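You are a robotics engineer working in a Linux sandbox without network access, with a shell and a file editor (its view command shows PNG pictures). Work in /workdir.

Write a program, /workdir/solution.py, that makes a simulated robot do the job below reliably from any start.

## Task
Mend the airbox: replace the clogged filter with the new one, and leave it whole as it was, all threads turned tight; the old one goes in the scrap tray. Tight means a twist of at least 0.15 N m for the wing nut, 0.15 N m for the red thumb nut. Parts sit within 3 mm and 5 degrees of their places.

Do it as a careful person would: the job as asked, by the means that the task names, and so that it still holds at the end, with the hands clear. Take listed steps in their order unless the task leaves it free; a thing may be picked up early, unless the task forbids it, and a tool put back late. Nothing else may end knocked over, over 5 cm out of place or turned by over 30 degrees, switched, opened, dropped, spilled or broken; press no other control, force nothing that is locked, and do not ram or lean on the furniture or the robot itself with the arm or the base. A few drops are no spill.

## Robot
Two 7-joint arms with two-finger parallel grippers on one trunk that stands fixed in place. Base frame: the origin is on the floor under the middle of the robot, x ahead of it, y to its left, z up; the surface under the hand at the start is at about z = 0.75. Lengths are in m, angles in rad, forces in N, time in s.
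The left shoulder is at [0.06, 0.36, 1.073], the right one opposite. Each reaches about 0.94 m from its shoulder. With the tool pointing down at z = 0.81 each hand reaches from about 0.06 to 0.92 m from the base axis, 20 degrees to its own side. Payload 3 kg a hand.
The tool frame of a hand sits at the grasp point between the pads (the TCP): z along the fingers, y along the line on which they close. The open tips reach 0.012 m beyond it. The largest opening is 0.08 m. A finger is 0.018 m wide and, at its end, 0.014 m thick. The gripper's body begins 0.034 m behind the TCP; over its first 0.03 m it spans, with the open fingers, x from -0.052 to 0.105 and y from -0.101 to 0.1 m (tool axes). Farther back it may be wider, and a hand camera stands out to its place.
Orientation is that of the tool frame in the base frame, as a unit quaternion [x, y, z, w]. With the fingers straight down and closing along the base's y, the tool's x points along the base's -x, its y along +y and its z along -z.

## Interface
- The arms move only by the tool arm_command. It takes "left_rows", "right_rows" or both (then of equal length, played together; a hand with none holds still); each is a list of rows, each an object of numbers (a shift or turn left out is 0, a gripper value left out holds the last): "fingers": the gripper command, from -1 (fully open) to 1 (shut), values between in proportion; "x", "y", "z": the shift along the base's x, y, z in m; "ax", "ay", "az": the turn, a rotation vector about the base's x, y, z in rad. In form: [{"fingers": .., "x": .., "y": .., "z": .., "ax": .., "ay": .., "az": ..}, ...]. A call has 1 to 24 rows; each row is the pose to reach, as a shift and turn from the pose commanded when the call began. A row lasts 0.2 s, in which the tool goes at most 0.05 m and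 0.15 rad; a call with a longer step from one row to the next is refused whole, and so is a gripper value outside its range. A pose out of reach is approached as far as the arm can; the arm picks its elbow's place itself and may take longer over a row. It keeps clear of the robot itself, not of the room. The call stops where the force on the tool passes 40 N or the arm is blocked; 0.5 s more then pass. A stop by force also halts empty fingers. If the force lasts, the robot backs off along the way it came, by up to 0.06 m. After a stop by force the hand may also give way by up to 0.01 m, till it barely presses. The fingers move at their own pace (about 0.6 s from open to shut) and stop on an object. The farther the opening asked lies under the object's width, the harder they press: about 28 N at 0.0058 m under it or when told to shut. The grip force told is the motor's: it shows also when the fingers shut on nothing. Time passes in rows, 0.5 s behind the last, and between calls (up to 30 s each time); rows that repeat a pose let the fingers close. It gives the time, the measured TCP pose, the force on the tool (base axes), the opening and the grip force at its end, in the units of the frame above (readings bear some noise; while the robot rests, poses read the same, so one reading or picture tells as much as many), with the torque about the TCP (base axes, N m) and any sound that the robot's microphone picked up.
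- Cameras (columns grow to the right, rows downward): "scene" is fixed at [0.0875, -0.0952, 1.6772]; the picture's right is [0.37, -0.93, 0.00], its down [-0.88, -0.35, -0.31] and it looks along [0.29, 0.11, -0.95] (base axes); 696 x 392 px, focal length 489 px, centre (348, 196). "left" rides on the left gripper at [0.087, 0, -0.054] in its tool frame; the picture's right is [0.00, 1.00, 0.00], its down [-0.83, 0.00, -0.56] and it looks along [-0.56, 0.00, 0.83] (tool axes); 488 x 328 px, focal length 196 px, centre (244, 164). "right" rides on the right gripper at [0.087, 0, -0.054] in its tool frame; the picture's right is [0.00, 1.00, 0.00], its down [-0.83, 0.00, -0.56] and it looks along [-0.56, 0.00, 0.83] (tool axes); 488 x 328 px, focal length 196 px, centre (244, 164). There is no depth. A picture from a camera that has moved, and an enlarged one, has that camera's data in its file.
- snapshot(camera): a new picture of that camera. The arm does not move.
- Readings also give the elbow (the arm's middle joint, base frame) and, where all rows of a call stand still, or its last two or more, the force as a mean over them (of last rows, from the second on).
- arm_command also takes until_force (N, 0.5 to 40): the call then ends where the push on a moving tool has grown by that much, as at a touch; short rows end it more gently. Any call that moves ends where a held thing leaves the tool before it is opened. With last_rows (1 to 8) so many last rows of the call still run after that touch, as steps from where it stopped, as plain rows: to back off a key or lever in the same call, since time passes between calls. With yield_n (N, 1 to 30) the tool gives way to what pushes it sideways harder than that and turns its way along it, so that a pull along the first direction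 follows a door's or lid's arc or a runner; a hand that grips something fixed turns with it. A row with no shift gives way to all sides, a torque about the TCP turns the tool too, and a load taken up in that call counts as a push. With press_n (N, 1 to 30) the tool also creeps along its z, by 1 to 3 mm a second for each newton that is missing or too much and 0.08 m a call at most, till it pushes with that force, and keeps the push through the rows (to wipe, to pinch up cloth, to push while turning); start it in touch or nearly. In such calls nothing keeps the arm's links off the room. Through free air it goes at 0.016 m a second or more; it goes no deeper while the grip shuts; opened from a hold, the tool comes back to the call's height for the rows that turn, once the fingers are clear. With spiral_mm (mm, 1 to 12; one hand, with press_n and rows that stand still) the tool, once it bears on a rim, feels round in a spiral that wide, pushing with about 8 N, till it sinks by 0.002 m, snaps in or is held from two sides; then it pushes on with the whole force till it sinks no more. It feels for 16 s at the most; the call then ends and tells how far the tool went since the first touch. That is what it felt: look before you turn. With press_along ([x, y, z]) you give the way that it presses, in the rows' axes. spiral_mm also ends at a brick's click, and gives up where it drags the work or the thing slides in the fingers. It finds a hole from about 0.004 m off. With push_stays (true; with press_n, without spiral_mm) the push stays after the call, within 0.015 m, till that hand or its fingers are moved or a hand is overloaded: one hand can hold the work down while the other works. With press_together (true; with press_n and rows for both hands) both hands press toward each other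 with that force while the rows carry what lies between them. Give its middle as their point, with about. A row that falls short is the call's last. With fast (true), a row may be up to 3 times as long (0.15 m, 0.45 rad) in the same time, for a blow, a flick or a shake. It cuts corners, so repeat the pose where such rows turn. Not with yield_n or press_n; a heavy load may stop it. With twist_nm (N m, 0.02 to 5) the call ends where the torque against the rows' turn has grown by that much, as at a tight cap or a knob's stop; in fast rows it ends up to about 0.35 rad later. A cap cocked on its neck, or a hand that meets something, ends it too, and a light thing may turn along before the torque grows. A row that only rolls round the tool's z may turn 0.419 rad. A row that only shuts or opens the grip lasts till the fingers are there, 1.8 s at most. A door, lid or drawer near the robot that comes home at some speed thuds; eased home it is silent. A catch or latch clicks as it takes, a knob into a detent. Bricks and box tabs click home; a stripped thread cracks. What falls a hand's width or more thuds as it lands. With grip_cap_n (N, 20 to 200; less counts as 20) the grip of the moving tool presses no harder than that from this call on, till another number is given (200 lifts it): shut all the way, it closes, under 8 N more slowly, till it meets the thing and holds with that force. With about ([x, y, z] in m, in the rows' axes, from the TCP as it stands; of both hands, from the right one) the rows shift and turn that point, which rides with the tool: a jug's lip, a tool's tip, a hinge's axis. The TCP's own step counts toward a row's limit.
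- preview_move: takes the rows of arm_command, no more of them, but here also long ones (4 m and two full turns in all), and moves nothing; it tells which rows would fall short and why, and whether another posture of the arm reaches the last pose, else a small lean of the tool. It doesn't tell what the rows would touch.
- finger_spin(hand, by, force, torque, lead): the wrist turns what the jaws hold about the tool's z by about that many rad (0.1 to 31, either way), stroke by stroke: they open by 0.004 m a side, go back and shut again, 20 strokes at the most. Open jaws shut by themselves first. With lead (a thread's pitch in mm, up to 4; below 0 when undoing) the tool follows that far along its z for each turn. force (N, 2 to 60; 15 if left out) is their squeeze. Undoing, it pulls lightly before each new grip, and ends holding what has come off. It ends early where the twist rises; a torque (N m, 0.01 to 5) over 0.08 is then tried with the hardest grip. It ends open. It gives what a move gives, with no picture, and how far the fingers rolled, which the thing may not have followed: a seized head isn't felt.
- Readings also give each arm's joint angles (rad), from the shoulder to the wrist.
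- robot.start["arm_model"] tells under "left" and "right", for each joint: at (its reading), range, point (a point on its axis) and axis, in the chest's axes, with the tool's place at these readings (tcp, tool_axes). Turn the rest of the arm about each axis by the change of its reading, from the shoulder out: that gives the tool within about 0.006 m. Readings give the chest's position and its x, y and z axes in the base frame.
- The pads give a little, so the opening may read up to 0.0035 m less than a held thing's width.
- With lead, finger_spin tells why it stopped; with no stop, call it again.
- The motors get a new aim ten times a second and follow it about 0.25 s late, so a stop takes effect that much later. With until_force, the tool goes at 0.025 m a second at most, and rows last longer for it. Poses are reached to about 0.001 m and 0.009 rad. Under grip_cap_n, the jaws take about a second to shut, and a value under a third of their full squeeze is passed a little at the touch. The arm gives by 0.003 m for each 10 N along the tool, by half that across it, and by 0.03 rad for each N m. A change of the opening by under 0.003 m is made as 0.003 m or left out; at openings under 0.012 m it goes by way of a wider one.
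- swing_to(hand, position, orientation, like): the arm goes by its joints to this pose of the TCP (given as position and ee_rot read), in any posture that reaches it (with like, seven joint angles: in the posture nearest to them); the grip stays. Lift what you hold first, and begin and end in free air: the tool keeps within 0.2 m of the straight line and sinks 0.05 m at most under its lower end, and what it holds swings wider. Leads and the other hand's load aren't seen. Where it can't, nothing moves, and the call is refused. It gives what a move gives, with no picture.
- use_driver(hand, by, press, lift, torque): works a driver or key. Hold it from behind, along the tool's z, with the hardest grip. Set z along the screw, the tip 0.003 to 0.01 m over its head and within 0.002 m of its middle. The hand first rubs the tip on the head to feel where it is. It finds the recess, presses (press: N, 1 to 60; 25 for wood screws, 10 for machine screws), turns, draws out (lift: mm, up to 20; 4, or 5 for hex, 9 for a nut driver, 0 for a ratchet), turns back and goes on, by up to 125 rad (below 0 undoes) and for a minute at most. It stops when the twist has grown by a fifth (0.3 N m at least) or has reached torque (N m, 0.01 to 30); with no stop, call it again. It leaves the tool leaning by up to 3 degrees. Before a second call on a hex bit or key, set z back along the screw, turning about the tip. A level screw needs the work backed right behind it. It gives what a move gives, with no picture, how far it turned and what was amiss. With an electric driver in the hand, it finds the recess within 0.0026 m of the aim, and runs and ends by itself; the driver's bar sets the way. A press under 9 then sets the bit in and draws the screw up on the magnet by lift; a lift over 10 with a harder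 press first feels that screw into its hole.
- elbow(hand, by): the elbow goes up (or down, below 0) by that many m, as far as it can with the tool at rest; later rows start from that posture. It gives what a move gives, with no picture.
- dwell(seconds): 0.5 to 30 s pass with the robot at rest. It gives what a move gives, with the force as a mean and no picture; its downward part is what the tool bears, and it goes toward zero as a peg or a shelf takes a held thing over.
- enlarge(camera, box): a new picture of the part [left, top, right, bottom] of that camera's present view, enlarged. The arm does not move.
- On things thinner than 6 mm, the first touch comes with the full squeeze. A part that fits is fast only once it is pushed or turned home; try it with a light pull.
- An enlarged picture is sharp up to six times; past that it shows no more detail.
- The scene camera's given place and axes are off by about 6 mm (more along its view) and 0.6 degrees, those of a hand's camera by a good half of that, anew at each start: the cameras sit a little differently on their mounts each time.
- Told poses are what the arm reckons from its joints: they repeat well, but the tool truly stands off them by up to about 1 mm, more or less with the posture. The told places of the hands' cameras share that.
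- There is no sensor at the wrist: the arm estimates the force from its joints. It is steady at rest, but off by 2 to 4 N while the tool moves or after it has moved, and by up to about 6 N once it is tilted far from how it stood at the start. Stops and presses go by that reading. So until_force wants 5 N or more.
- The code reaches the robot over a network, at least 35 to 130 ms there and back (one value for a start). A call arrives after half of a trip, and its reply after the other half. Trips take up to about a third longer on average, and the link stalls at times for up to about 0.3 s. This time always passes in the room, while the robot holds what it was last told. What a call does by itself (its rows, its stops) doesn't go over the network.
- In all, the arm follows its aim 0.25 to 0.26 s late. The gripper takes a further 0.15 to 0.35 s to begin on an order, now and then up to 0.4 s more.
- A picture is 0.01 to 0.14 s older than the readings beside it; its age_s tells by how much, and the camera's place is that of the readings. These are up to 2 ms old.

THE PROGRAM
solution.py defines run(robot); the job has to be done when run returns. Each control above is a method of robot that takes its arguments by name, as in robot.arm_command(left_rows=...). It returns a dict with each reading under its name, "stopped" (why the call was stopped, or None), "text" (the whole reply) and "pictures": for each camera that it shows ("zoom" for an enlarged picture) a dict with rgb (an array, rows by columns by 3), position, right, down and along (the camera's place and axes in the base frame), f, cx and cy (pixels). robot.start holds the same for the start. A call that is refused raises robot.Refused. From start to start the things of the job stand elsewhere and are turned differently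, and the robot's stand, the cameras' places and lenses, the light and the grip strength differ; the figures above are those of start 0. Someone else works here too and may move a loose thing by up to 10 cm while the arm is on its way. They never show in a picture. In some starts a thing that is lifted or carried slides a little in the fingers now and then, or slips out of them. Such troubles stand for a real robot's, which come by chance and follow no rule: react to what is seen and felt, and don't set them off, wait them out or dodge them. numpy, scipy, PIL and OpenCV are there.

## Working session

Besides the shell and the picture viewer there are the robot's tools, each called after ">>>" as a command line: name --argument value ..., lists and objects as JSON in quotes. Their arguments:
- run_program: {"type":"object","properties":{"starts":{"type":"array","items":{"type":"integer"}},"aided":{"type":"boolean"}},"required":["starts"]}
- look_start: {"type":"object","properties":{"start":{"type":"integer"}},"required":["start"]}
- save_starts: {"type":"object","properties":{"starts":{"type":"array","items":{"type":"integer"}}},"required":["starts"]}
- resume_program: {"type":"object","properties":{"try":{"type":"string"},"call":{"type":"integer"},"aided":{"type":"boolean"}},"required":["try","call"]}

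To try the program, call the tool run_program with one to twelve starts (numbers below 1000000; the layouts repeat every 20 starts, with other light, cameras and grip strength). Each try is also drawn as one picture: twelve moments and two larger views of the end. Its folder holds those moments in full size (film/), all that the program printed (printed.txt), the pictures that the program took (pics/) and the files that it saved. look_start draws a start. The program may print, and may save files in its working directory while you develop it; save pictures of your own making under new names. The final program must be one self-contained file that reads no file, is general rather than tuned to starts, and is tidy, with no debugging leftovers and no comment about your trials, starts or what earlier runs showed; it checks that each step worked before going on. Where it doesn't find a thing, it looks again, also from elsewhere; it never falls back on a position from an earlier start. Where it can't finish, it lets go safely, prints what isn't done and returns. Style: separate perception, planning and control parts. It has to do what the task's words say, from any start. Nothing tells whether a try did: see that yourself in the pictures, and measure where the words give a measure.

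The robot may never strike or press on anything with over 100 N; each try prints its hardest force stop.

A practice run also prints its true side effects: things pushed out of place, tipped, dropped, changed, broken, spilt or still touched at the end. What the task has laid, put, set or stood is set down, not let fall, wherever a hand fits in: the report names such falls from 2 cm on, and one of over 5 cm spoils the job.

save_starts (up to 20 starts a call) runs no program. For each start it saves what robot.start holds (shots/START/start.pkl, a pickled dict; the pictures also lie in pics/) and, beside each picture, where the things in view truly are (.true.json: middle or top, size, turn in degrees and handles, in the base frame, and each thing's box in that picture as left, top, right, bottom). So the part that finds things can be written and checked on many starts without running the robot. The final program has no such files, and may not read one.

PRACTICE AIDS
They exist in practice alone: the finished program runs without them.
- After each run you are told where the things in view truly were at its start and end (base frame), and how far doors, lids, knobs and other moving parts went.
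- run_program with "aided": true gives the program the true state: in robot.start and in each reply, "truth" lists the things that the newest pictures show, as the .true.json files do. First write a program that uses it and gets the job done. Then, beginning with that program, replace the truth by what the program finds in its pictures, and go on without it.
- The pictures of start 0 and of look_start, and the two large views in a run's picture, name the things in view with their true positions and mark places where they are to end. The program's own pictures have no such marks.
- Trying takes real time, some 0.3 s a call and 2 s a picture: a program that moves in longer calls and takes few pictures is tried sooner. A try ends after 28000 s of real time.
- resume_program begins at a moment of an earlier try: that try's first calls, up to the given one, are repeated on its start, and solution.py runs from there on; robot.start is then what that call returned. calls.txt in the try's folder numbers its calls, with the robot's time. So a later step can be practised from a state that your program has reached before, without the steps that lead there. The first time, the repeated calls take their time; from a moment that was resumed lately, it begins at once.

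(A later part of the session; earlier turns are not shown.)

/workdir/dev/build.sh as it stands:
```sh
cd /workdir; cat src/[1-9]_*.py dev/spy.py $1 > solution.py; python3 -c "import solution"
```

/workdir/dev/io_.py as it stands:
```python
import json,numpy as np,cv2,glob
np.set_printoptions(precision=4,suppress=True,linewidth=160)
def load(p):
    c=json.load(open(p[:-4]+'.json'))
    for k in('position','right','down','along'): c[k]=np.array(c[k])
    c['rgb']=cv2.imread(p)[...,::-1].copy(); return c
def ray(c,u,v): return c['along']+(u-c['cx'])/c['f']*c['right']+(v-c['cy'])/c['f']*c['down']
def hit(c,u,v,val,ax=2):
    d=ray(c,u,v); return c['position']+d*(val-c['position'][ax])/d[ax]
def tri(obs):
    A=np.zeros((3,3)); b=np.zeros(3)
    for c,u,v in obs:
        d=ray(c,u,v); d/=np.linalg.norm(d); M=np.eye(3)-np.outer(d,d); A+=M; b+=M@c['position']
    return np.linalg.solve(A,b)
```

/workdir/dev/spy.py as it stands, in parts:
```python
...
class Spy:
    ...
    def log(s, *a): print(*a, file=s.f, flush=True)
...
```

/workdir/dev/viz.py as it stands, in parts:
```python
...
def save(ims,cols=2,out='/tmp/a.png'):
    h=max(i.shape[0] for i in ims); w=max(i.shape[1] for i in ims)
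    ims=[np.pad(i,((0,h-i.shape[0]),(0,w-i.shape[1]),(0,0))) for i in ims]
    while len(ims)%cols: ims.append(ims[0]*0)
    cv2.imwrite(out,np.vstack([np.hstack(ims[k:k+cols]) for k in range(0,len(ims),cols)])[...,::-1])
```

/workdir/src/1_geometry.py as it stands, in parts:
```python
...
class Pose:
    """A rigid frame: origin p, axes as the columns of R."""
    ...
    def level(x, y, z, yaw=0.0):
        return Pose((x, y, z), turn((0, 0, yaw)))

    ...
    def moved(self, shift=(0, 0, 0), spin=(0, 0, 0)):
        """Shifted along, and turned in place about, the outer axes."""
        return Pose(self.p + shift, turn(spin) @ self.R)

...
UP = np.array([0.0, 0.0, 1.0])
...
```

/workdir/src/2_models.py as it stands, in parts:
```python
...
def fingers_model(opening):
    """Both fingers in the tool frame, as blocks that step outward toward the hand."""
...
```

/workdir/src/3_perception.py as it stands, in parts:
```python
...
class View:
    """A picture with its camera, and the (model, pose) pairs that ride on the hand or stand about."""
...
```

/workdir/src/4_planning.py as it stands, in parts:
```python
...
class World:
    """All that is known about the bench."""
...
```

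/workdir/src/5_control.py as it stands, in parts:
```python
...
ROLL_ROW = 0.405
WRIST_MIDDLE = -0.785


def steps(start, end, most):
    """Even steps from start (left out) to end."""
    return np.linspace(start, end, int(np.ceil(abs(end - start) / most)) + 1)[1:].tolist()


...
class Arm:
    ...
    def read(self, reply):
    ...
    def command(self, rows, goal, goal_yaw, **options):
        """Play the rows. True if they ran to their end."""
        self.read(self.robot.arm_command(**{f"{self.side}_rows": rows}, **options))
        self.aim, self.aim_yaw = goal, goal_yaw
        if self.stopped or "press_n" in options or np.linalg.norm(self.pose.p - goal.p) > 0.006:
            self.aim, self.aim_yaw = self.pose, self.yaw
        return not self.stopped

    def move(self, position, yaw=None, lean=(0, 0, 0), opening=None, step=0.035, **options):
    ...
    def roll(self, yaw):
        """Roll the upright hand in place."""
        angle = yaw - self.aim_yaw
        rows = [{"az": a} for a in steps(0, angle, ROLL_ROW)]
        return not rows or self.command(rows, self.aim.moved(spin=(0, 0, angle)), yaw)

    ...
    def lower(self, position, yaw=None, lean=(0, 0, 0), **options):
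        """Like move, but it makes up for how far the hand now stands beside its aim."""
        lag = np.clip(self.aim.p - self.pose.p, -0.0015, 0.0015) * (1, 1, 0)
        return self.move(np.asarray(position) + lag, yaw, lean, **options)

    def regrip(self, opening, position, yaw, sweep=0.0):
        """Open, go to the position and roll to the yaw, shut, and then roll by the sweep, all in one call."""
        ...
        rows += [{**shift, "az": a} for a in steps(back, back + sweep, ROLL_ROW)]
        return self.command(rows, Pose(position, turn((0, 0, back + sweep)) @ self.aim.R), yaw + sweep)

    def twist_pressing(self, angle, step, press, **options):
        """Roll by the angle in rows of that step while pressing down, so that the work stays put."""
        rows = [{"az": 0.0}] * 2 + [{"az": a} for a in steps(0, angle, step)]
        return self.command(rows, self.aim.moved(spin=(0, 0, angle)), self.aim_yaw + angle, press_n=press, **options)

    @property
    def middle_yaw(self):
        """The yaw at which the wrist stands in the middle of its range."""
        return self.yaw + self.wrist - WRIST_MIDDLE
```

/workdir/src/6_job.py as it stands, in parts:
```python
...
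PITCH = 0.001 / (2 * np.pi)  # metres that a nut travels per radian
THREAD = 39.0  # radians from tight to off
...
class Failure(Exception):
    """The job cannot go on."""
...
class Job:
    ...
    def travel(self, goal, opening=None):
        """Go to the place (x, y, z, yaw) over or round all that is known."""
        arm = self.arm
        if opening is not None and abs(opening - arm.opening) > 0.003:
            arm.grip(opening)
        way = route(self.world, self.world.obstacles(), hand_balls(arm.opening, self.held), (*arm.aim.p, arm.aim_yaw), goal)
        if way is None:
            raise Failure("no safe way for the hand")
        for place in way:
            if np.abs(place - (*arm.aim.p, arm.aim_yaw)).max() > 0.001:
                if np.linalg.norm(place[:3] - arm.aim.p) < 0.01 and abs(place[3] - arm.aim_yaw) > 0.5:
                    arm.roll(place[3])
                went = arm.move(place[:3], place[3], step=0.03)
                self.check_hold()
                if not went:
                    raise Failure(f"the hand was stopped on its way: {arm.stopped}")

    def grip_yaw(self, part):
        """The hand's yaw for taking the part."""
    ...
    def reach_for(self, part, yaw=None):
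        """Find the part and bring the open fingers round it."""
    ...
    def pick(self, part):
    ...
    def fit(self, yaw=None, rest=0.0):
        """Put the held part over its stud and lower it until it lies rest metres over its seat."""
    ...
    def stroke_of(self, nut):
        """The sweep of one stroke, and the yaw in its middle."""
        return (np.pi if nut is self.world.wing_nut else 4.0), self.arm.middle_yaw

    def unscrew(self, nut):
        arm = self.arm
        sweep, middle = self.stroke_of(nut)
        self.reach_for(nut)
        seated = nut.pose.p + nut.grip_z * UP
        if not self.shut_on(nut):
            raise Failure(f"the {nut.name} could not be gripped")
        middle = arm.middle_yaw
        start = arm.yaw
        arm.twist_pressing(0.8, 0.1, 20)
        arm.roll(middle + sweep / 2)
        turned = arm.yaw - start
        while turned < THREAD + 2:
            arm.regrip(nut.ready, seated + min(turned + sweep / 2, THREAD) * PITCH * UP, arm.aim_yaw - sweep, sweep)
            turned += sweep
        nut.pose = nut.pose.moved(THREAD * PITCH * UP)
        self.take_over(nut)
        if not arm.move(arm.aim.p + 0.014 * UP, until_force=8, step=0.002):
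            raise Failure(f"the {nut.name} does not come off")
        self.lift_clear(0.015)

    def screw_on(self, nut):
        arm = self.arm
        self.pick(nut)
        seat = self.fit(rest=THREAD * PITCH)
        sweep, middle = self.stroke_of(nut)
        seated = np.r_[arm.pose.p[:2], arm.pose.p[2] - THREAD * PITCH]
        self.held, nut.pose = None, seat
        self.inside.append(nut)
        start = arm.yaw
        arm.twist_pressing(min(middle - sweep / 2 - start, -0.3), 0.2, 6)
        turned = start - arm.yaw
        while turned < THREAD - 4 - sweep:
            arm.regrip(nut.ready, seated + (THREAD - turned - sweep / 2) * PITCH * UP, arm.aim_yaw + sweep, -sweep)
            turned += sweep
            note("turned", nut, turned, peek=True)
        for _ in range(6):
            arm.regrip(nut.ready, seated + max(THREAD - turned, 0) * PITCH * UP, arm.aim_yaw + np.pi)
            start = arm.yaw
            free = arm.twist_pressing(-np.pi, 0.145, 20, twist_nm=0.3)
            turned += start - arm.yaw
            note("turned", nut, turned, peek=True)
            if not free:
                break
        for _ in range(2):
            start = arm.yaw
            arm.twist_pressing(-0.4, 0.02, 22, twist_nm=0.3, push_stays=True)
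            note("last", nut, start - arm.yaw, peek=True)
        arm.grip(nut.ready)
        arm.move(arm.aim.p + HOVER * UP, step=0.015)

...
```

```bash
cd /workdir; for s in 2 4; do sed -n '/^sight/,$p' runs/012_start$s/log.txt | grep -v '^  File\|^    \|Trace' | cut -c1-190; done
```

```text
sight c33 right thumb nut at[0.4638, -0.1834, 0.824] yaw6.6 err[-0.16 -0.4   0.  ] tyaw7.0 tilt0 0.6786
  c34 t34 n1  p[0.4637, -0.1835, 0.8724] y0.11 F[-0.6, -0.4, 0.0] Mz0.22 w0.0358 g0.1  
  c35 t35 n1  p[0.4637, -0.1834, 0.8599] y0.11 F[-0.7, 0.0, 1.3] Mz0.12 w0.0358 g0.0  
  c36 t36 n6 {'until_force': 8} p[0.4638, -0.1836, 0.8379] y0.11 F[-0.6, 0.8, 0.5] Mz0.08 w0.0358 g0.0  
  c37 t38 n1  p[0.4639, -0.1836, 0.838] y0.11 F[0.1, 0.8, 0.4] Mz-0.05 w0.0231 g41.1  
  c38 t40 n10 {'press_n': 20} p[0.4642, -0.1839, 0.8381] y0.91 F[-5.9, -3.0, 20.2] Mz0.12 w0.0231 g40.8  
  c39 t42 n6  p[0.4651, -0.1833, 0.8387] y-3.01 F[-5.3, -4.3, 25.9] Mz0.0 w0.0231 g40.7  
  c40 t46 n23  p[0.4657, -0.1822, 0.8365] y1.06 F[-0.2, 0.0, 1.7] Mz0.03 w0.0362 g0.1 stopped in row 9 (right hand): the force on t 
  c41 t51 n23  p[0.4635, -0.1831, 0.8393] y-2.55 F[-1.2, -0.7, -0.8] Mz0.09 w0.0362 g0.0  
  c42 t52 n23  p[0.4635, -0.1834, 0.8399] y-2.56 F[-0.5, -0.4, -0.8] Mz-0.01 w0.0362 g0.0  
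  c43 t54 n23  p[0.4635, -0.1835, 0.8399] y-2.56 F[-0.1, -0.4, 0.1] Mz0.06 w0.0362 g0.0  
  c44 t55 n23  p[0.4635, -0.1837, 0.841] y-2.56 F[-0.7, -0.9, -0.5] Mz0.08 w0.0362 g0.1  
  c45 t56 n23  p[0.4634, -0.1837, 0.8415] y-2.56 F[0.5, -0.2, -0.5] Mz0.01 w0.0362 g0.1  
  c46 t57 n23  p[0.4638, -0.1835, 0.8427] y-2.56 F[-0.3, -1.0, 0.8] Mz-0.08 w0.0362 g0.0  
  c47 t58 n23  p[0.4639, -0.1835, 0.8427] y-2.56 F[-0.3, -0.9, 0.7] Mz-0.07 w0.0362 g0.1  
  c48 t60 n23  p[0.4636, -0.1836, 0.8437] y-2.56 F[-0.3, 1.2, 0.6] Mz0.23 w0.0362 g0.2  
  c49 t61 n23  p[0.4637, -0.1836, 0.8437] y-2.56 F[-0.3, 1.1, 0.5] Mz0.21 w0.0362 g0.1  
  c50 t63 n8 {'until_force': 8} p[0.4638, -0.184, 0.8579] y-2.56 F[-1.0, -1.3, -0.3] Mz-0.08 w0.0362 g0.1  
  c51 t64 n2  p[0.4629, -0.1833, 0.8725] y-2.56 F[-0.3, -1.0, -1.3] Mz-0.02 w0.0362 g0.1  
<run_path>.Slipped

sight c33 right thumb nut at[0.5008, -0.0745, 0.824] yaw-12.2 err[0.77 0.49 0.  ] tyaw-12.0 tilt0 0.8005
  c34 t34 n1  p[0.5004, -0.0746, 0.8729] y-0.21 F[-1.6, 1.0, 1.5] Mz-0.15 w0.0358 g0.1  
  c35 t35 n1  p[0.5008, -0.0746, 0.8607] y-0.21 F[-1.9, -0.3, 1.3] Mz-0.03 w0.0358 g0.0  
  c36 t36 n6 {'until_force': 8} p[0.501, -0.0749, 0.8379] y-0.21 F[-0.5, 1.3, 1.5] Mz0.05 w0.0358 g0.0  
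  c37 t38 n1  p[0.501, -0.075, 0.8379] y-0.21 F[-0.5, 1.4, 1.5] Mz0.08 w0.0234 g32.3  
  c38 t40 n10 {'press_n': 20} p[0.5011, -0.0744, 0.8375] y0.59 F[-5.5, -6.4, 15.9] Mz0.07 w0.0232 g31.6  
  c39 t42 n8  p[0.4998, -0.0748, 0.8376] y-2.85 F[-8.4, -3.9, 22.6] Mz0.01 w0.0232 g32.2  
  c40 t46 n23  p[0.5026, -0.0749, 0.8366] y1.42 F[0.7, 0.8, 2.0] Mz-0.02 w0.0362 g0.1 stopped in row 9 (right hand): the force on t 
  c41 t50 n23  p[0.5001, -0.0739, 0.8396] y-2.32 F[-2.1, -0.2, -0.7] Mz-0.04 w0.0362 g0.0  
  c42 t52 n23  p[0.5001, -0.0741, 0.8396] y-2.32 F[-2.2, -0.2, -0.6] Mz-0.05 w0.0362 g0.1  
  c43 t53 n23  p[0.5003, -0.0739, 0.8407] y-2.32 F[-1.9, 0.3, -0.2] Mz0.03 w0.0362 g0.0  
  c44 t54 n23  p[0.5003, -0.074, 0.8415] y-2.32 F[-1.9, -0.5, -0.5] Mz0.03 w0.0362 g0.0  
  c45 t55 n23  p[0.5003, -0.074, 0.8415] y-2.32 F[-1.9, -0.4, -0.5] Mz0.02 w0.0362 g0.2  
  c46 t57 n23  p[0.5001, -0.0739, 0.8425] y-2.32 F[-3.0, 0.5, -0.6] Mz-0.04 w0.0362 g0.2  
  c47 t58 n23  p[0.5001, -0.074, 0.8426] y-2.32 F[-2.2, -0.1, -0.9] Mz-0.06 w0.0362 g0.1  
  c48 t59 n23  p[0.5001, -0.074, 0.8436] y-2.32 F[-2.4, 0.8, 0.0] Mz-0.14 w0.0362 g0.1  
  c49 t60 n23  p[0.5001, -0.074, 0.8436] y-2.32 F[-2.5, 0.7, 0.0] Mz-0.14 w0.0362 g0.1  
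  c50 t62 n8 {'until_force': 8} p[0.5004, -0.074, 0.8575] y-2.32 F[-1.0, -2.4, 0.2] Mz-0.22 w0.0362 g0.0  
  c51 t64 n2  p[0.5007, -0.0742, 0.8728] y-2.32 F[0.1, -0.2, 1.0] Mz-0.18 w0.0362 g0.1  
<run_path>.Slipped
```

```bash
cd /workdir; sed -n '38,43p' runs/012_start2/calls.txt | cut -c1-420; grep -n -A14 'c3[6-9] ' runs/012_start0/log.txt | sed -n '1,22p' | cut -c1-170
```

```text
38 40.3 s arm_command
39 42.0 s arm_command
40 45.6 s arm_command
41 50.9 s arm_command
42 52.4 s arm_command
43 53.6 s arm_command
19:  c36 t35 n6 {'until_force': 8} p[0.3457, -0.1445, 0.8378] y-0.23 F[1.7, -0.7, 0.8] Mz0.36 w0.036 g0.1  
20:  c37 t36 n1  p[0.3459, -0.1444, 0.838] y-0.23 F[1.6, 0.0, 1.0] Mz0.38 w0.0234 g27.9  
21:  c38 t38 n10 {'press_n': 20} p[0.346, -0.1441, 0.8379] y0.57 F[-4.8, -1.9, 19.4] Mz0.25 w0.0234 g28.4  
22:  c39 t40 n8  p[0.3451, -0.1443, 0.8372] y-2.85 F[-7.4, -3.6, 21.3] Mz0.22 w0.0234 g27.9  
23-  c40 t43 n23  p[0.3451, -0.1446, 0.8362] y-2.87 F[1.1, -0.1, 0.4] Mz0.27 w0.0364 g0.0 stopped in row 4 (right hand): the force on t 
24-  c41 t49 n23  p[0.3462, -0.1445, 0.8401] y-2.87 F[-0.1, -3.6, 3.5] Mz0.28 w0.023 g28.1  
25-  c42 t56 n23  p[0.3464, -0.1434, 0.8406] y-2.87 F[-0.1, -0.6, 2.7] Mz0.25 w0.023 g27.9  
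26-  c43 t62 n23  p[0.3457, -0.1451, 0.8419] y-2.87 F[-2.8, -2.3, 2.9] Mz0.24 w0.023 g27.4  
27-  c44 t69 n23  p[0.3471, -0.1442, 0.8423] y-2.87 F[2.0, -0.2, 1.5] Mz0.25 w0.0227 g28.4  
28-  c45 t75 n23  p[0.3464, -0.144, 0.8423] y-2.87 F[2.1, 0.6, 0.1] Mz0.15 w0.0223 g27.9  
29-  c46 t81 n23  p[0.3461, -0.1449, 0.843] y-2.87 F[-0.2, -3.0, -0.6] Mz0.29 w0.0223 g27.6  
30-  c47 t88 n23  p[0.3462, -0.1442, 0.8432] y-2.87 F[1.3, 1.9, -0.3] Mz0.12 w0.0223 g27.9  
31-  c48 t94 n23  p[0.3461, -0.1447, 0.8442] y-2.87 F[-3.2, -0.3, 3.6] Mz0.07 w0.023 g27.8  
32-  c49 t101 n23  p[0.3465, -0.1438, 0.8446] y-2.87 F[0.4, -0.6, 4.6] Mz0.23 w0.023 g27.9  
33-  c50 t103 n8 {'until_force': 8} p[0.3463, -0.1442, 0.8576] y-2.87 F[0.9, 0.3, -0.7] Mz0.08 w0.023 g28.3  
34-  c51 t104 n2  p[0.3465, -0.1442, 0.8728] y-2.87 F[0.7, 0.3, -0.9] Mz0.22 w0.023 g28.3  
35-  c52 t108 n20  p[0.4859, -0.2834, 0.8724] y0.66 F[-0.1, -0.1, -0.8] Mz0.35 w0.0223 g27.8  
36-  c53 t109 n1  p[0.4927, -0.2906, 0.8721] y0.52 F[0.2, 0.7, -0.7] Mz0.1 w0.0223 g28.7  
```

```bash
cd /workdir; grep -v '^  c' runs/012_start7/log.txt | grep -v '^  File\|^    \|Trace' | cut -c1-190;  sed -n '/^sight/,$p' runs/012_start7/log.txt | grep '^  c' | sed -n '5,10p;16,17p;31,45p' | cut -c1-150; grep -v '^  c' runs/012_start0/log.txt | grep -v '^  File\|^    \|Trace' | cut -c1-190; python3 -c "
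import pickle
for st in (7,0):
  last=None
  for r in pickle.load(open(f'runs/012_start{st}/views.pkl','rb')):
    h=[(t['centre'][:2],t['yaw']) for t in r['truth'] if 'filter housing' in t['name']]
    if h and h!=last: print(st,r['tag'],h); last=h
"
```

```text
sight c33 right thumb nut at[0.4572, -0.0884, 0.824] yaw19.7 err[-0.81 -1.4   0.  ] tyaw20.0 tilt0 0.6877
hold c57 right thumb nut at[0.374, 0.216, 0.7948] yaw0.3 err[-0.21 -0.08 -0.18] tyaw259.0 tilt0 0.7270 p[-0.49  0.19 14.08] r[ 0.   -1.78  0.  ]
down c59 right thumb nut 0.0006
sight c65 left thumb nut at[0.4033, 0.0616, 0.824] yaw19.7 err[ 0.27 -1.43  0.  ] tyaw19.0 tilt0 0.6744
<run_path>.Slipped

  c38 t38 n10 {'press_n': 20} p[0.4582, -0.0896, 0.8376] y1.14 F[-6.3, -7.8, 22.5] Mz0.05 w0.0232 g38.8  
  c39 t40 n6  p[0.4603, -0.0871, 0.8376] y-2.80 F[2.8, -1.8, 21.1] Mz0.08 w0.0232 g37.5  
  c40 t42 n23  p[0.4598, -0.0872, 0.8365] y-2.86 F[-0.1, 0.6, -0.9] Mz0.06 w0.036 g0.1 stopped in row 4 (right hand): the force on t 
  c41 t48 n23  p[0.4563, -0.0875, 0.8396] y-2.85 F[0.1, 2.4, -2.7] Mz-0.21 w0.0229 g37.8  
  c42 t54 n23  p[0.4566, -0.0887, 0.8404] y-2.85 F[-0.9, -1.5, -2.4] Mz-0.13 w0.0226 g38.0  
  c43 t61 n23  p[0.4559, -0.0878, 0.8411] y-2.85 F[-0.7, -0.3, 2.3] Mz-0.07 w0.0226 g37.6  
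  c49 t99 n23  p[0.4567, -0.0876, 0.8444] y-2.85 F[-0.1, 0.5, 1.1] Mz-0.17 w0.0229 g38.6  
  c50 t101 n8 {'until_force': 8} p[0.4568, -0.0888, 0.8575] y-2.86 F[1.7, 0.8, -5.5] Mz-0.15 w0.0229 g38.2  
  c68 t123 n6 {'until_force': 8} p[0.4037, 0.0612, 0.8379] y0.34 F[1.8, -0.5, -0.8] Mz-0.03 w0.0357 g0.0  
  c69 t124 n1  p[0.4036, 0.0612, 0.8379] y0.34 F[0.1, 0.4, -0.8] Mz-0.09 w0.0232 g38.1  
  c70 t127 n10 {'press_n': 20} p[0.4035, 0.0616, 0.8378] y1.14 F[-3.8, -3.6, 20.7] Mz-0.1 w0.0232 g38.3  
  c71 t129 n7  p[0.4031, 0.0612, 0.8378] y-2.45 F[-1.1, -6.4, 23.5] Mz-0.05 w0.0232 g37.8  
  c72 t136 n23  p[0.4047, 0.0631, 0.8372] y-2.44 F[3.0, 0.2, 13.5] Mz0.02 w0.0229 g37.8  
  c73 t141 n23  p[0.4035, 0.063, 0.8368] y1.92 F[1.0, -0.8, -1.7] Mz-0.05 w0.0096 g1.5 stopped in row 20 (right hand): the force on  
  c74 t146 n23  p[0.4031, 0.0625, 0.8396] y-1.99 F[0.5, -2.2, -2.0] Mz-0.09 w0.0357 g0.0  
  c75 t148 n23  p[0.4034, 0.0619, 0.8406] y-2.00 F[-1.7, 1.5, -2.9] Mz0.0 w0.0357 g0.1  
  c76 t149 n23  p[0.4034, 0.0619, 0.8406] y-2.00 F[-0.2, 1.0, -2.6] Mz0.02 w0.0357 g0.1  
  c77 t150 n23  p[0.4033, 0.0618, 0.8416] y-2.00 F[0.6, -0.2, -1.5] Mz-0.08 w0.0357 g0.0  
  c78 t151 n23  p[0.4033, 0.0619, 0.8425] y-2.00 F[0.2, 0.4, -2.2] Mz-0.07 w0.0357 g0.0  
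  c79 t152 n23  p[0.4033, 0.0619, 0.8424] y-2.00 F[0.2, 0.5, -2.2] Mz-0.06 w0.0357 g0.1  
  c80 t154 n23  p[0.4032, 0.0621, 0.8435] y-2.00 F[1.3, 1.1, -2.1] Mz-0.05 w0.0357 g0.0  
  c81 t155 n23  p[0.4032, 0.0621, 0.8435] y-2.00 F[1.3, 1.1, -2.1] Mz-0.05 w0.0357 g0.0  
  c82 t157 n8 {'until_force': 8} p[0.403, 0.0614, 0.8576] y-1.99 F[0.6, 1.7, -1.7] Mz-0.12 w0.0357 g0.0  
sight c33 right thumb nut at[0.3458, -0.1445, 0.824] yaw-13.0 err[ 0.79 -1.49  0.  ] tyaw-13.0 tilt0 0.6962
hold c56 right thumb nut at[0.4937, -0.2898, 0.7942] yaw30.0 err[-0.23  0.19  0.15] tyaw-75.0 tilt0 0.7888 p[-1.03 -0.16 14.15] r[-0.    0.13 -0.  ]
down c58 right thumb nut 0.0002
sight c64 left thumb nut at[0.3816, 0.0108, 0.824] yaw-13.0 err[ 0.56 -1.2   0.  ] tyaw-13.0 tilt0 0.6921
hold c87 left thumb nut at[0.445, 0.2015, 0.7945] yaw0.3 err[-0.03 -0.51  0.5 ] tyaw264.0 tilt0 0.8090 p[-0.86 -0.31 14.6 ] r[ 0.   -0.09 -0.  ]
down c89 left thumb nut -0.0005
sight c96 cover at[0.3648, -0.0678, 0.82] yaw-11.6 err[-0.17  0.24  0.  ] tyaw-12.0 tilt0 0.7129
hold c105 cover at[0.4322, -0.4222, 0.7945] yaw-30.1 err[0.22 0.82 0.5 ] tyaw-30.0 tilt0 0.6777 p[ 0.55  0.39 19.6 ] r[-0.26  0.13  0.09]
down c107 cover 0.0001
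sight c114 wing nut at[0.365, -0.0676, 0.827] yaw-8.1 err[ 0.02 -0.62  0.  ] tyaw-12.0 tilt0 0.7750
<run_path>.Slipped

7 5 [([0.445, -0.007], -70.0)]
7 56 [([0.443, -0.008], -70.0)]
0 5 [([0.377, -0.069], -103.0)]
0 55 [([0.378, -0.069], -103.0)]
0 86 [([0.379, -0.07], -102.0)]
```

```bash
cd /workdir; python3 - <<'E'
s=open('src/5_control.py').read()
s=s.replace('''        if self.stopped or "press_n" in options or np.linalg.norm(self.pose.p - goal.p) > 0.006:
            self.aim, self.aim_yaw = self.pose, self.yaw
        return not self.stopped
''','''        short = np.linalg.norm(self.pose.p - goal.p) > 0.012 or abs(self.yaw - goal_yaw) > 0.1
        if self.stopped or short or "press_n" in options:
            self.aim, self.aim_yaw = self.pose, self.yaw
        return not (self.stopped or short)

    def trust_readings(self):
        """In free air the hand stands at its aim: drop an aim that has strayed from the readings."""
        if np.abs(self.pose.p - self.aim.p).max() > 0.0013:
            self.aim, self.aim_yaw = self.pose, self.yaw
''')
s=s.replace("np.clip(self.aim.p - self.pose.p, -0.0015, 0.0015) * (1, 1, 0)","np.clip(self.aim.p - self.pose.p, -0.0015, 0.0015)")
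a=s.index('    def twist_pressing'); b=s.index('    @property\n    def middle_yaw')
s=s[:a]+'''    def twist_pressing(self, angles, press, **options):
        """Roll through the angles while pressing down, so that the work stays put; then take the push off again."""
        rows = [{"az": a} for a in [0.0, 0.0] + angles]
        went = self.command(rows, self.aim.moved(spin=(0, 0, angles[-1])), self.aim_yaw + angles[-1], press_n=press, **options)
        if self.force[2] > 4:
            self.command([{"z": self.force[2] * GIVE}], self.aim, self.aim_yaw)
        return went

'''+s[b:]
s=s.replace("WRIST_MIDDLE = -0.785\n","WRIST_MIDDLE = -0.785\nGIVE = 0.0003  # metres that the arm gives for each newton along the tool\n")
open('src/5_control.py','w').write(s)
s=open('src/6_job.py').read()
s=s.replace('''                    raise Failure(f"the hand was stopped on its way: {arm.stopped}")
''','''                    raise Failure(f"the hand was stopped on its way: {arm.stopped}")
                arm.trust_readings()
''')
s=s.replace('''        sweep, middle = self.stroke_of(nut)
        self.reach_for(nut)
''','''        self.reach_for(nut)
        sweep, middle = self.stroke_of(nut)
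''')
s=s.replace('''        middle = arm.middle_yaw
        start = arm.yaw
        arm.twist_pressing(0.8, 0.1, 20)
        arm.roll(middle + sweep / 2)
        turned = arm.yaw - start
        while turned < THREAD + 2:
            arm.regrip(nut.ready, seated + min(turned + sweep / 2, THREAD) * PITCH * UP, arm.aim_yaw - sweep, sweep)
            turned += sweep
''','''        turned = middle + sweep / 2 - arm.aim_yaw
        arm.twist_pressing(steps(0, 0.6, 0.1) + steps(0.6, turned, ROLL_ROW), 20)
        while turned < THREAD + 2:
            if not arm.regrip(nut.ready, seated + min(turned + sweep / 2, THREAD) * PITCH * UP, middle - sweep / 2, sweep):
                raise Failure("stroke stopped")
            turned += sweep
''')
s=s.replace('''        arm.twist_pressing(min(middle - sweep / 2 - start, -0.3), 0.2, 6)
''','''        arm.twist_pressing(steps(0, middle - sweep / 2 - start, 0.2), 6)
''')
s=s.replace('''            arm.regrip(nut.ready, seated + (THREAD - turned - sweep / 2) * PITCH * UP, arm.aim_yaw + sweep, -sweep)
''','''            if not arm.regrip(nut.ready, seated + (THREAD - turned - sweep / 2) * PITCH * UP, middle + sweep / 2, -sweep):
                raise Failure("stroke stopped")
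''')
s=s.replace("free = arm.twist_pressing(-np.pi, 0.145, 20, twist_nm=0.3)","free = arm.twist_pressing(steps(0, -np.pi, 0.145), 20, twist_nm=0.3)")
s=s.replace("arm.twist_pressing(-0.4, 0.02, 22, twist_nm=0.3, push_stays=True)","arm.twist_pressing(steps(0, -0.4, 0.02), 22, twist_nm=0.3)")
s=s.replace('''        self.pick(nut)
        seat = self.fit(rest=THREAD * PITCH)
''','''        self.pick(nut)
        seat = self.fit(yaw=1.3, rest=THREAD * PITCH)
''')
open('src/6_job.py','w').write(s)
E
sh dev/build.sh
```

```text
(no output)
```

>>> run_program --starts '[0,2,4,7]' --aided true

```text
start 0: the program ran to its end; ended at 331 s after 136 calls; force stops 0; side effects: none; picture: runs/013_start0/film.png
truly, at the start (base frame, m): air filter housing middle [0.377, -0.069, 0.795], turned -103.0 degrees; new filter middle [0.349, -0.277, 0.779], turned -87.0 degrees; housing cover middle [0.364, -0.065, 0.836], turned -103.0 degrees; red thumb nut middle [0.382, 0.012, 0.833], turned -103.0 degrees; red thumb nut middle [0.345, -0.143, 0.833], turned -103.0 degrees; scrap tray top [0.348, 0.138, 0.754], turned -95.0 degrees; scrap tray middle [0.348, 0.138, 0.765], turned -95.0 degrees; airbox leaflet middle [0.647, -0.074, 0.883], turned -96.0 degrees
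truly, at the end (base frame, m): air filter housing middle [0.382, -0.069, 0.795], turned -101.0 degrees; filter end plate middle [0.368, -0.067, 0.819], turned -101.0 degrees; housing cover middle [0.433, -0.425, 0.766], turned -120.0 degrees; wing nut middle [0.468, 0.126, 0.759], turned -84.0 degrees; red thumb nut middle [0.445, 0.198, 0.759], turned 42.0 degrees; clogged filter middle [0.368, -0.066, 0.783], turned -101.0 degrees; scrap tray top [0.348, 0.138, 0.754], turned -95.0 degrees; scrap tray middle [0.348, 0.138, 0.765], turned -95.0 degrees; airbox leaflet middle [0.647, -0.074, 0.883], turned -96.0 degrees
t[0], point[1], point[2] + part.grip_z + HOVER, yaw))
    ~~~~~~~~~~~^^^^^^^^^^^^^^^^^^^^^^^^^^^^^^^^^^^^^^^^^^^^^^^^^^^^^^^^^^^
  File "solution.py", line 1023, in travel
    self.check_hold()
    ~~~~~~~~~~~~~~~^^
  File "solution.py", line 1008, in check_hold
    raise Slipped
<run_path>.Slipped

cpu 9

start 2: the program ran to its end; ended at 643 s after 375 calls; force stops 0; side effects: ab knob2 is still touched; picture: runs/013_start2/film.png
truly, at the start (base frame, m): air filter housing middle [0.469, -0.102, 0.795], turned -83.0 degrees; new filter middle [0.507, -0.424, 0.779], turned -100.0 degrees; housing cover middle [0.455, -0.103, 0.836], turned -83.0 degrees; red thumb nut middle [0.445, -0.024, 0.833], turned -83.0 degrees; red thumb nut middle [0.464, -0.183, 0.833], turned -83.0 degrees; scrap tray top [0.423, 0.146, 0.754], turned -64.0 degrees; scrap tray middle [0.423, 0.146, 0.765], turned -64.0 degrees; airbox leaflet middle [0.746, -0.085, 0.883], turned -83.0 degrees
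truly, at the end (base frame, m): air filter housing middle [0.469, -0.1, 0.795], turned -90.0 degrees; housing cover middle [0.455, -0.1, 0.836], turned -90.0 degrees; red thumb nut middle [0.386, -0.516, 0.759], turned 102.0 degrees; red thumb nut middle [0.455, -0.179, 0.861], turned 117.0 degrees; clogged filter middle [0.427, 0.147, 0.783], turned -89.0 degrees; scrap tray top [0.423, 0.146, 0.754], turned -64.0 degrees; airbox leaflet middle [0.746, -0.085, 0.883], turned -83.0 degrees; scrap tray middle [0.423, 0.146, 0.765], turned -64.0 degrees
Not done: the right thumb nut does not go onto its stud
cpu 16

start 4: the program ran to its end; ended at 338 s after 133 calls; force stops 0; side effects: ab wing is still touched; picture: runs/013_start4/film.png
truly, at the start (base frame, m): air filter housing middle [0.531, 0.0, 0.795], turned -102.0 degrees; new filter middle [0.561, -0.269, 0.779], turned 127.0 degrees; housing cover middle [0.517, 0.003, 0.836], turned -102.0 degrees; red thumb nut middle [0.534, 0.081, 0.833], turned -102.0 degrees; red thumb nut middle [0.5, -0.075, 0.833], turned -102.0 degrees; scrap tray top [0.535, 0.227, 0.754], turned -123.0 degrees; scrap tray middle [0.535, 0.227, 0.765], turned -123.0 degrees; airbox leaflet middle [0.816, -0.068, 0.883], turned -85.0 degrees
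truly, at the end (base frame, m): air filter housing middle [0.534, 0.012, 0.795], turned -55.0 degrees; new filter middle [0.561, -0.269, 0.779], turned 127.0 degrees; filter end plate middle [0.523, 0.003, 0.819], turned -149.0 degrees; housing cover middle [0.51, -0.407, 0.766], turned -30.0 degrees; wing nut middle [0.522, 0.004, 0.87], turned -17.0 degrees; red thumb nut middle [0.45, 0.278, 0.759], turned 12.0 degrees; red thumb nut middle [0.486, -0.179, 0.759], turned 132.0 degrees; clogged filter middle [0.522, 0.003, 0.783], turned -40.0 degrees; scrap tray top [0.535, 0.227, 0.754], turned -123.0 degrees; scrap tray middle [0.535, 0.227, 0.765], turned -123.0 degrees; airbox leaflet middle [0.816, -0.068, 0.883], turned -85.0 degrees
~~~~~~~~~~^^^^^^^^^^^^^^^^
  File "solution.py", line 1201, in unscrew
    self.lift_clear(0.015)
    ~~~~~~~~~~~~~~~^^^^^^^
  File "solution.py", line 1072, in lift_clear
    self.check_hold()
    ~~~~~~~~~~~~~~~^^
  File "solution.py", line 1008, in check_hold
    raise Slipped
<run_path>.Slipped

cpu 8

start 7: the program ran to its end; ended at 665 s after 411 calls; force stops 0; side effects: ab knob2 is still touched; picture: runs/013_start7/film.png
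truly, at the start (base frame, m): air filter housing middle [0.445, -0.007, 0.795], turned -70.0 degrees; new filter middle [0.383, -0.252, 0.779], turned 170.0 degrees; housing cover middle [0.431, -0.012, 0.836], turned -70.0 degrees; red thumb nut middle [0.405, 0.064, 0.833], turned -70.0 degrees; red thumb nut middle [0.458, -0.087, 0.833], turned -70.0 degrees; scrap tray top [0.474, 0.258, 0.754], turned -92.0 degrees; scrap tray middle [0.474, 0.258, 0.765], turned -92.0 degrees; airbox leaflet middle [0.689, 0.117, 0.883], turned -92.0 degrees
truly, at the end (base frame, m): air filter housing middle [0.447, -0.01, 0.795], turned -68.0 degrees; housing cover middle [0.435, -0.015, 0.836], turned -68.0 degrees; red thumb nut middle [0.375, 0.299, 0.759], turned 43.0 degrees; red thumb nut middle [0.463, -0.093, 0.864], turned 113.0 degrees; clogged filter middle [0.473, 0.258, 0.783], turned -89.0 degrees; scrap tray top [0.474, 0.258, 0.754], turned -92.0 degrees; airbox leaflet middle [0.689, 0.117, 0.883], turned -92.0 degrees; scrap tray middle [0.474, 0.258, 0.765], turned -92.0 degrees
Not done: the right thumb nut does not go onto its stud
cpu 15
```

```bash
cd /workdir; grep -v '^  c' runs/013_start2/log.txt | sed 's/at\[[^]]*\] //' | cut -c1-150 | sed -n '7,75p'
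```

```text
sight c95 cover yaw7.3 err[-0.09  0.72  0.  ] tyaw7.0 tilt0 0.7227
hold c104 cover yaw0.6 err[0.27 0.05 0.52] tyaw0.0 tilt0 0.7512 p[-0.28  0.55 19.58] r[-0.01  0.3  -0.75]
down c106 cover 0.0003
sight c113 wing nut yaw-1.1 err[ 0.03 -0.39  0.  ] tyaw7.0 tilt0 0.7148
hold c138 wing nut yaw-29.7 err[ 2.29 -1.1  -1.64] tyaw160.0 tilt0 0.7723 p[-2.97  0.45 14.92] r[ 0.    1.93 -0.  ]
down c140 wing nut -0.0020
sight c146 end plate yaw7.3 err[0.34 0.41 0.5 ] tyaw8.0 tilt0 0.7688
hold c155 end plate yaw120.2 err[-0.09 -0.3  -0.15] tyaw122.0 tilt0 0.7025 p[ 0.08 -0.09 17.25] r[ 0.   -0.44  0.  ]
down c157 end plate 0.0002
sight c165 clogged filter yaw7.3 err[0.64 1.12 0.  ] tyaw8.0 tilt0 0.7032
sight c173 scrap tray yaw26.4 err[3.16 0.63 0.  ] tyaw26.0 tilt0 0.7252
hold c177 clogged filter yaw0.0 err[-0.23  0.22  0.66] tyaw1.0 tilt0 0.8479 p[ 0.85  0.39 59.94] r[-0.    0.24 -0.  ]
down c179 clogged filter 0.0002
sight c186 new filter yaw-0.0 err[0.08 0.48 0.  ] tyaw-10.0 tilt0 0.8941
   MOVED 194 new filter [0.507, -0.424, 0.779] -100.0 [0.455, -0.104, 0.894] -92.0
sight c196 housing yaw8.1 err[-3.08  1.47  0.  ] tyaw8.0 tilt0 0.6379
hold c197 new filter yaw7.5 err[-0.56  0.52  0.44] tyaw-2.0 tilt0 0.8835 p[ 1.02  0.51 58.06] r[-0.    0.26 -0.  ]
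over c200 [-0.34 -0.31  3.24]
fit c203 new filter 0.0005 [0.36 0.09]
   MOVED 210 new filter [0.455, -0.104, 0.894] -92.0 [0.456, -0.103, 0.783] -92.0
sight c211 end plate yaw120.0 err[-0.01 -0.57  0.5 ] tyaw122.0 tilt0 0.7204
sight c221 housing yaw8.5 err[-0.76 -0.54  0.  ] tyaw8.0 tilt0 0.6887
hold c222 end plate yaw8.3 err[-0.01 -0.32 -0.39] tyaw10.0 tilt0 0.7627 p[ 0.65  0.09 16.89] r[-0.    0.22  0.  ]
over c225 [ 0.24 -0.3   3.81]
fit c228 end plate -0.0003 [0.54 0.  ]
sight c234 wing nut yaw-19.8 err[1.36 0.36 0.  ] tyaw160.0 tilt0 0.7938
sight c244 housing yaw8.2 err[-0.14  2.6   0.  ] tyaw8.0 tilt0 0.5976
hold c245 wing nut yaw74.0 err[ 1.13  1.48 -1.09] tyaw254.0 tilt0 0.8050 p[-0.97 -0.28 14.49] r[ 0.   -0.56 -0.  ]
over c248 [0.02 0.36 3.01]
fit c251 wing nut -0.0014 [-1.38  1.06]
turned c255 wing nut 5.3809 T([0.453, -0.098, 0.84], -144.0, 0) H([0.467, -0.097], -83.0)
turned c257 wing nut 8.5225 T([0.455, -0.1, 0.84], 36.0, 0) H([0.469, -0.098], -84.0)
turned c259 wing nut 11.6641 T([0.453, -0.099, 0.839], -144.0, 0) H([0.467, -0.098], -84.0)
turned c261 wing nut 14.8057 T([0.454, -0.1, 0.839], 36.0, 0) H([0.468, -0.098], -85.0)
turned c263 wing nut 17.9473 T([0.453, -0.099, 0.838], -145.0, 0) H([0.467, -0.098], -86.0)
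turned c265 wing nut 21.0889 T([0.454, -0.099, 0.838], 35.0, 0) H([0.468, -0.099], -87.0)
turned c267 wing nut 24.2305 T([0.454, -0.099, 0.837], -145.0, 0) H([0.468, -0.099], -89.0)
turned c269 wing nut 27.3721 T([0.454, -0.099, 0.837], 35.0, 0) H([0.468, -0.099], -89.0)
turned c271 wing nut 30.5136 T([0.454, -0.099, 0.836], -145.0, 0) H([0.468, -0.099], -90.0)
turned c273 wing nut 33.6552 T([0.455, -0.1, 0.836], 35.0, 0) H([0.469, -0.1], -92.0)
turned c277 wing nut 36.7968 T([0.455, -0.1, 0.835], -145.0, 0) H([0.469, -0.1], -92.0)
turned c280 wing nut 38.2253 T([0.454, -0.1, 0.835], 134.0, 0) H([0.468, -0.1], -90.0)
last c282 wing nut 0.1576 T([0.455, -0.1, 0.835], 126.0, 0) H([0.469, -0.1], -90.0)
last c284 wing nut 0.0126 T([0.455, -0.1, 0.835], 125.0, 0) H([0.469, -0.1], -90.0)
sight c291 cover yaw0.7 err[-0.06  0.52  0.  ] tyaw0.0 tilt0 0.7786
sight c301 housing yaw0.4 err[-0.54  0.33  0.  ] tyaw0.0 tilt0 0.6154
hold c302 cover yaw8.5 err[-0.18  0.2   0.59] tyaw8.0 tilt0 0.7627 p[ 1.06  0.15 20.11] r[ 0.27  0.34 -0.09]
over c305 [0.18 0.22 3.69]
fit c308 cover 0.0006 [0.18 0.12]
sight c315 right thumb nut yaw30.0 err[0.31 0.47 0.  ] tyaw162.0 tilt0 0.7773
sight c324 cover yaw0.3 err[ 0.36 -2.51  0.  ] tyaw0.0 tilt0 0.5553
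hold c325 right thumb nut yaw74.5 err[-1.62 -5.3   2.83] tyaw206.0 tilt0 0.7391 p[ 4.58  0.43 10.27] r[ 0.   -1.97 -0.  ]
stud c326 [-1.24 -0.27  0.  ] 0.7370
over c329 [-0.45 -0.05  2.99]
fit c330 right thumb nut 0.0084 [ 0.15 -0.55]
sight c335 cover yaw0.3 err[ 0.27 -2.89  0.  ] tyaw0.0 tilt0 0.5949
hold c336 right thumb nut yaw74.8 err[-1.67 -6.45  3.26] tyaw207.0 tilt0 0.7436 p[6.62 0.21 9.86] r[ 0.   -0.76  0.  ]
stud c337 [-1.22 -0.33  0.  ] 0.6830
over c340 [ 0.13 -0.01  3.24]
fit c341 right thumb nut 0.0093 [-0.17  0.29]
sight c346 cover yaw0.3 err[0.39 0.85 0.  ] tyaw0.0 tilt0 0.6501
hold c347 right thumb nut yaw74.2 err[-1.51 -4.92  3.52] tyaw206.0 tilt1 0.7499 p[ 5.49  0.07 10.1 ] r[ 0.   -1.06 -0.  ]
stud c348 [-1.1  -3.97  0.  ] 0.6796
over c351 [0.28 0.06 2.9 ]
fit c352 right thumb nut 0.0090 [-0.02 -0.44]
sight c357 cover yaw0.3 err[ 0.06 -2.81  0.  ] tyaw0.0 tilt0 0.6304
hold c358 right thumb nut yaw74.7 err[-2.3  -6.02  2.94] tyaw207.0 tilt1 0.7496 p[ 6.1   0.49 10.07] r[ 0.   -0.42  0.  ]
stud c359 [-1.29 -0.43  0.  ] 0.7463
over c362 [-0.03  0.19  3.63]
```

```bash
cd /workdir; grep -v '^  File\|^    \|Trace' runs/013_start4/log.txt | tail -22 | cut -c1-150;  grep -v '^  File\|^    \|Trace' runs/013_start0/log.txt | tail -8 | cut -c1-170
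```

```text
  c114 t255 n1  p[0.5166, 0.0036, 0.8758] y-0.18 F[-0.3, 2.0, -0.1] Mz-0.02 w0.0461 g0.1  
  c115 t256 n1  p[0.5169, 0.0045, 0.8627] y-0.19 F[-1.7, 2.0, 1.5] Mz-0.01 w0.0461 g0.0  
  c116 t258 n6 {'until_force': 8} p[0.5174, 0.0032, 0.8401] y-0.18 F[0.4, 1.5, 3.3] Mz-0.05 w0.0461 g0.2  
  c117 t259 n1  p[0.5175, 0.0033, 0.8403] y-0.18 F[1.7, 2.6, 3.1] Mz-0.11 w0.0333 g32.3  
  c118 t263 n15 {'press_n': 20} p[0.5172, 0.003, 0.8275] y-3.14 F[-6.6, -4.5, 18.0] Mz-0.3 w0.0237 g32.2  
  c119 t264 n1  p[0.5173, 0.003, 0.8276] y-3.13 F[-4.2, -1.5, 6.2] Mz-0.18 w0.0237 g31.9  
  c120 t270 n19  p[0.5167, 0.0057, 0.8407] y-3.12 F[-1.5, 1.5, 5.5] Mz-0.2 w0.0115 g32.1  
  c121 t276 n19  p[0.517, 0.0037, 0.8412] y-3.13 F[-2.2, -1.3, 5.0] Mz0.16 w0.0115 g32.0  
  c122 t283 n19  p[0.5174, 0.0034, 0.8401] y-3.13 F[-1.1, -1.0, 1.8] Mz0.02 w0.0115 g32.1  
  c123 t288 n19  p[0.5173, 0.004, 0.8402] y-3.12 F[-1.6, -0.4, -2.0] Mz-0.03 w0.0115 g31.9  
  c124 t294 n19  p[0.5168, 0.0043, 0.8411] y-3.12 F[-1.6, 1.6, 2.6] Mz-0.16 w0.0115 g31.5  
  c125 t300 n19  p[0.5176, 0.0041, 0.8418] y-3.12 F[-4.2, -2.3, 4.3] Mz-0.03 w0.0115 g32.1  
  c126 t306 n19  p[0.5171, 0.0046, 0.8422] y-3.13 F[-0.7, 0.8, -0.2] Mz-0.14 w0.0115 g31.8  
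  c127 t311 n19  p[0.5174, 0.0038, 0.8427] y-3.13 F[-1.9, -0.4, -1.0] Mz0.1 w0.0115 g32.1  
  c128 t317 n19  p[0.5171, 0.0043, 0.8431] y-3.13 F[0.6, 2.9, 0.9] Mz-0.07 w0.0115 g32.3  
  c129 t323 n19  p[0.5172, 0.0041, 0.8436] y-3.12 F[-3.2, 1.2, -0.4] Mz-0.05 w0.0115 g31.8  
  c130 t329 n19  p[0.5169, 0.0045, 0.8441] y-3.13 F[-2.6, 2.6, 2.0] Mz0.03 w0.0115 g32.0  
  c131 t335 n19  p[0.5171, 0.0038, 0.8447] y-3.12 F[-2.9, -0.1, 2.6] Mz-0.12 w0.0115 g31.6  
  c132 t337 n8 {'until_force': 8} p[0.517, 0.0043, 0.8579] y-3.13 F[-2.3, 0.9, 0.9] Mz0.06 w0.0115 g31.9  
  c133 t338 n2  p[0.5168, 0.0044, 0.8733] y-3.13 F[0.9, 0.0, -0.2] Mz-0.25 w0.0115 g32.2  
<run_path>.Slipped

  c131 t317 n19  p[0.3677, -0.0656, 0.8472] y-3.10 F[-0.7, 0.5, 3.1] Mz0.2 w0.0331 g28.2  
  c132 t322 n19  p[0.3675, -0.0659, 0.8474] y-3.10 F[0.6, 1.2, 0.4] Mz0.05 w0.0331 g27.3  
  c133 t324 n8 {'until_force': 8} p[0.3682, -0.066, 0.8609] y-3.10 F[0.3, 0.1, -1.1] Mz0.14 w0.0331 g28.0  
  c134 t325 n2  p[0.3679, -0.0662, 0.8761] y-3.10 F[0.1, -0.8, -1.4] Mz0.1 w0.0331 g28.4  
  c135 t330 n19  p[0.4701, 0.126, 0.8759] y0.53 F[0.3, -1.2, -0.4] Mz0.2 w0.0331 g28.3  
  c136 t331 n3  p[0.4684, 0.1257, 0.8091] y0.52 F[0.9, -0.3, -0.8] Mz0.2 w0.0 g20.9 stopped in row 3 (right hand): the held thing 
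<run_path>.Slipped
```

```bash
cd /workdir; cat > dev/rec.py <<'E'
from bundle import *; import pickle,re
W=World(); THINGS={t.name:t for t in W.parts+[W.housing,W.tray,W.leaflet]}
class Run:
    def __init__(s,d):
        s.d=d if d.startswith('runs') else glob.glob('runs/'+d)[0]; s.R={r['tag']:r for r in pickle.load(open(s.d+'/views.pkl','rb'))}; s.log=open(s.d+'/log.txt').read().splitlines()
    def view(s,tag):
        r=s.R[tag]; f=glob.glob(f'{s.d}/pics/{tag:03d}_*.png')[0]
        un=lambda L:[(fingers_model(r['opening']) if n=='fingers' else THINGS[n].model,Pose(p,R)) for n,p,R in L]
        v=View(load(f),Pose(*r['err']),un(r['riders']),un(r['others'])); v.tool=v.riders[0][1]; v.rec=r; v.zoom='zoom' in f; v.tag=tag; return v
    def group(s,tag):
        "full view and zooms up to tag"
        t=tag
        while t not in s.R or not glob.glob(f'{s.d}/pics/{t:03d}_right.png'): t-=1
        return [s.view(k) for k in range(t,tag+1) if k in s.R]
    def notes(s,what,name):
        return [int(l.split()[1][1:]) for l in s.log if l.startswith(what+' ') and name in l]
def truth_pose(v,thing,near):
    key={'cover':'cover','housing':'filter housing'}.get(thing.name,'thumb' if 'thumb' in thing.name else thing.name)
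    t=min([t for t in v.rec['truth'] if key in t['name'] and 'centre' in t],key=lambda t:np.linalg.norm(np.array(t['centre'])[:2]-near[:2]))
    p=Pose.level(*t['centre'],np.radians(t['yaw']+90)); h=.09 if thing.name=='housing' else thing.model.height
    return p*Pose((-0.014*(thing.name=='housing'),0,-h/2))
E
cat > dev/t8.py <<'E'
from rec import *
ims=[]
for d in('013_start2','013_start7'):
    r=Run(d)
    for what,name in(('sight','right thumb'),('hold','right thumb'),('sight','wing'),('hold','wing')):
        ims.append(r.group(r.notes(what,name)[0])[-1].rgb)
    ims.append(r.group(r.notes('stud','')[0])[-1].rgb); ims.append(r.group(r.notes('sight','housing')[0])[-1].rgb)
save(ims,3)
E
python3 dev/t8.py
```

```text
Traceback (most recent call last):
  File "/workdir/dev/t8.py", line 6, in <module>
    ims.append(r.group(r.notes(what,name)[0])[-1].rgb)
               ~~~~~~~^^^^^^^^^^^^^^^^^^^^^^^
  File "/workdir/dev/rec.py", line 14, in group
    return [s.view(k) for k in range(t,tag+1) if k in s.R]
            ~~~~~~^^^
  File "/workdir/dev/rec.py", line 7, in view
    r=s.R[tag]; f=glob.glob(f'{s.d}/pics/{tag:03d}_*.png')[0]
                  ~~~~~~~~~~~~~~~~~~~~~~~~~~~~~~~~~~~~~~~~^^^
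IndexError: list index out of range
```

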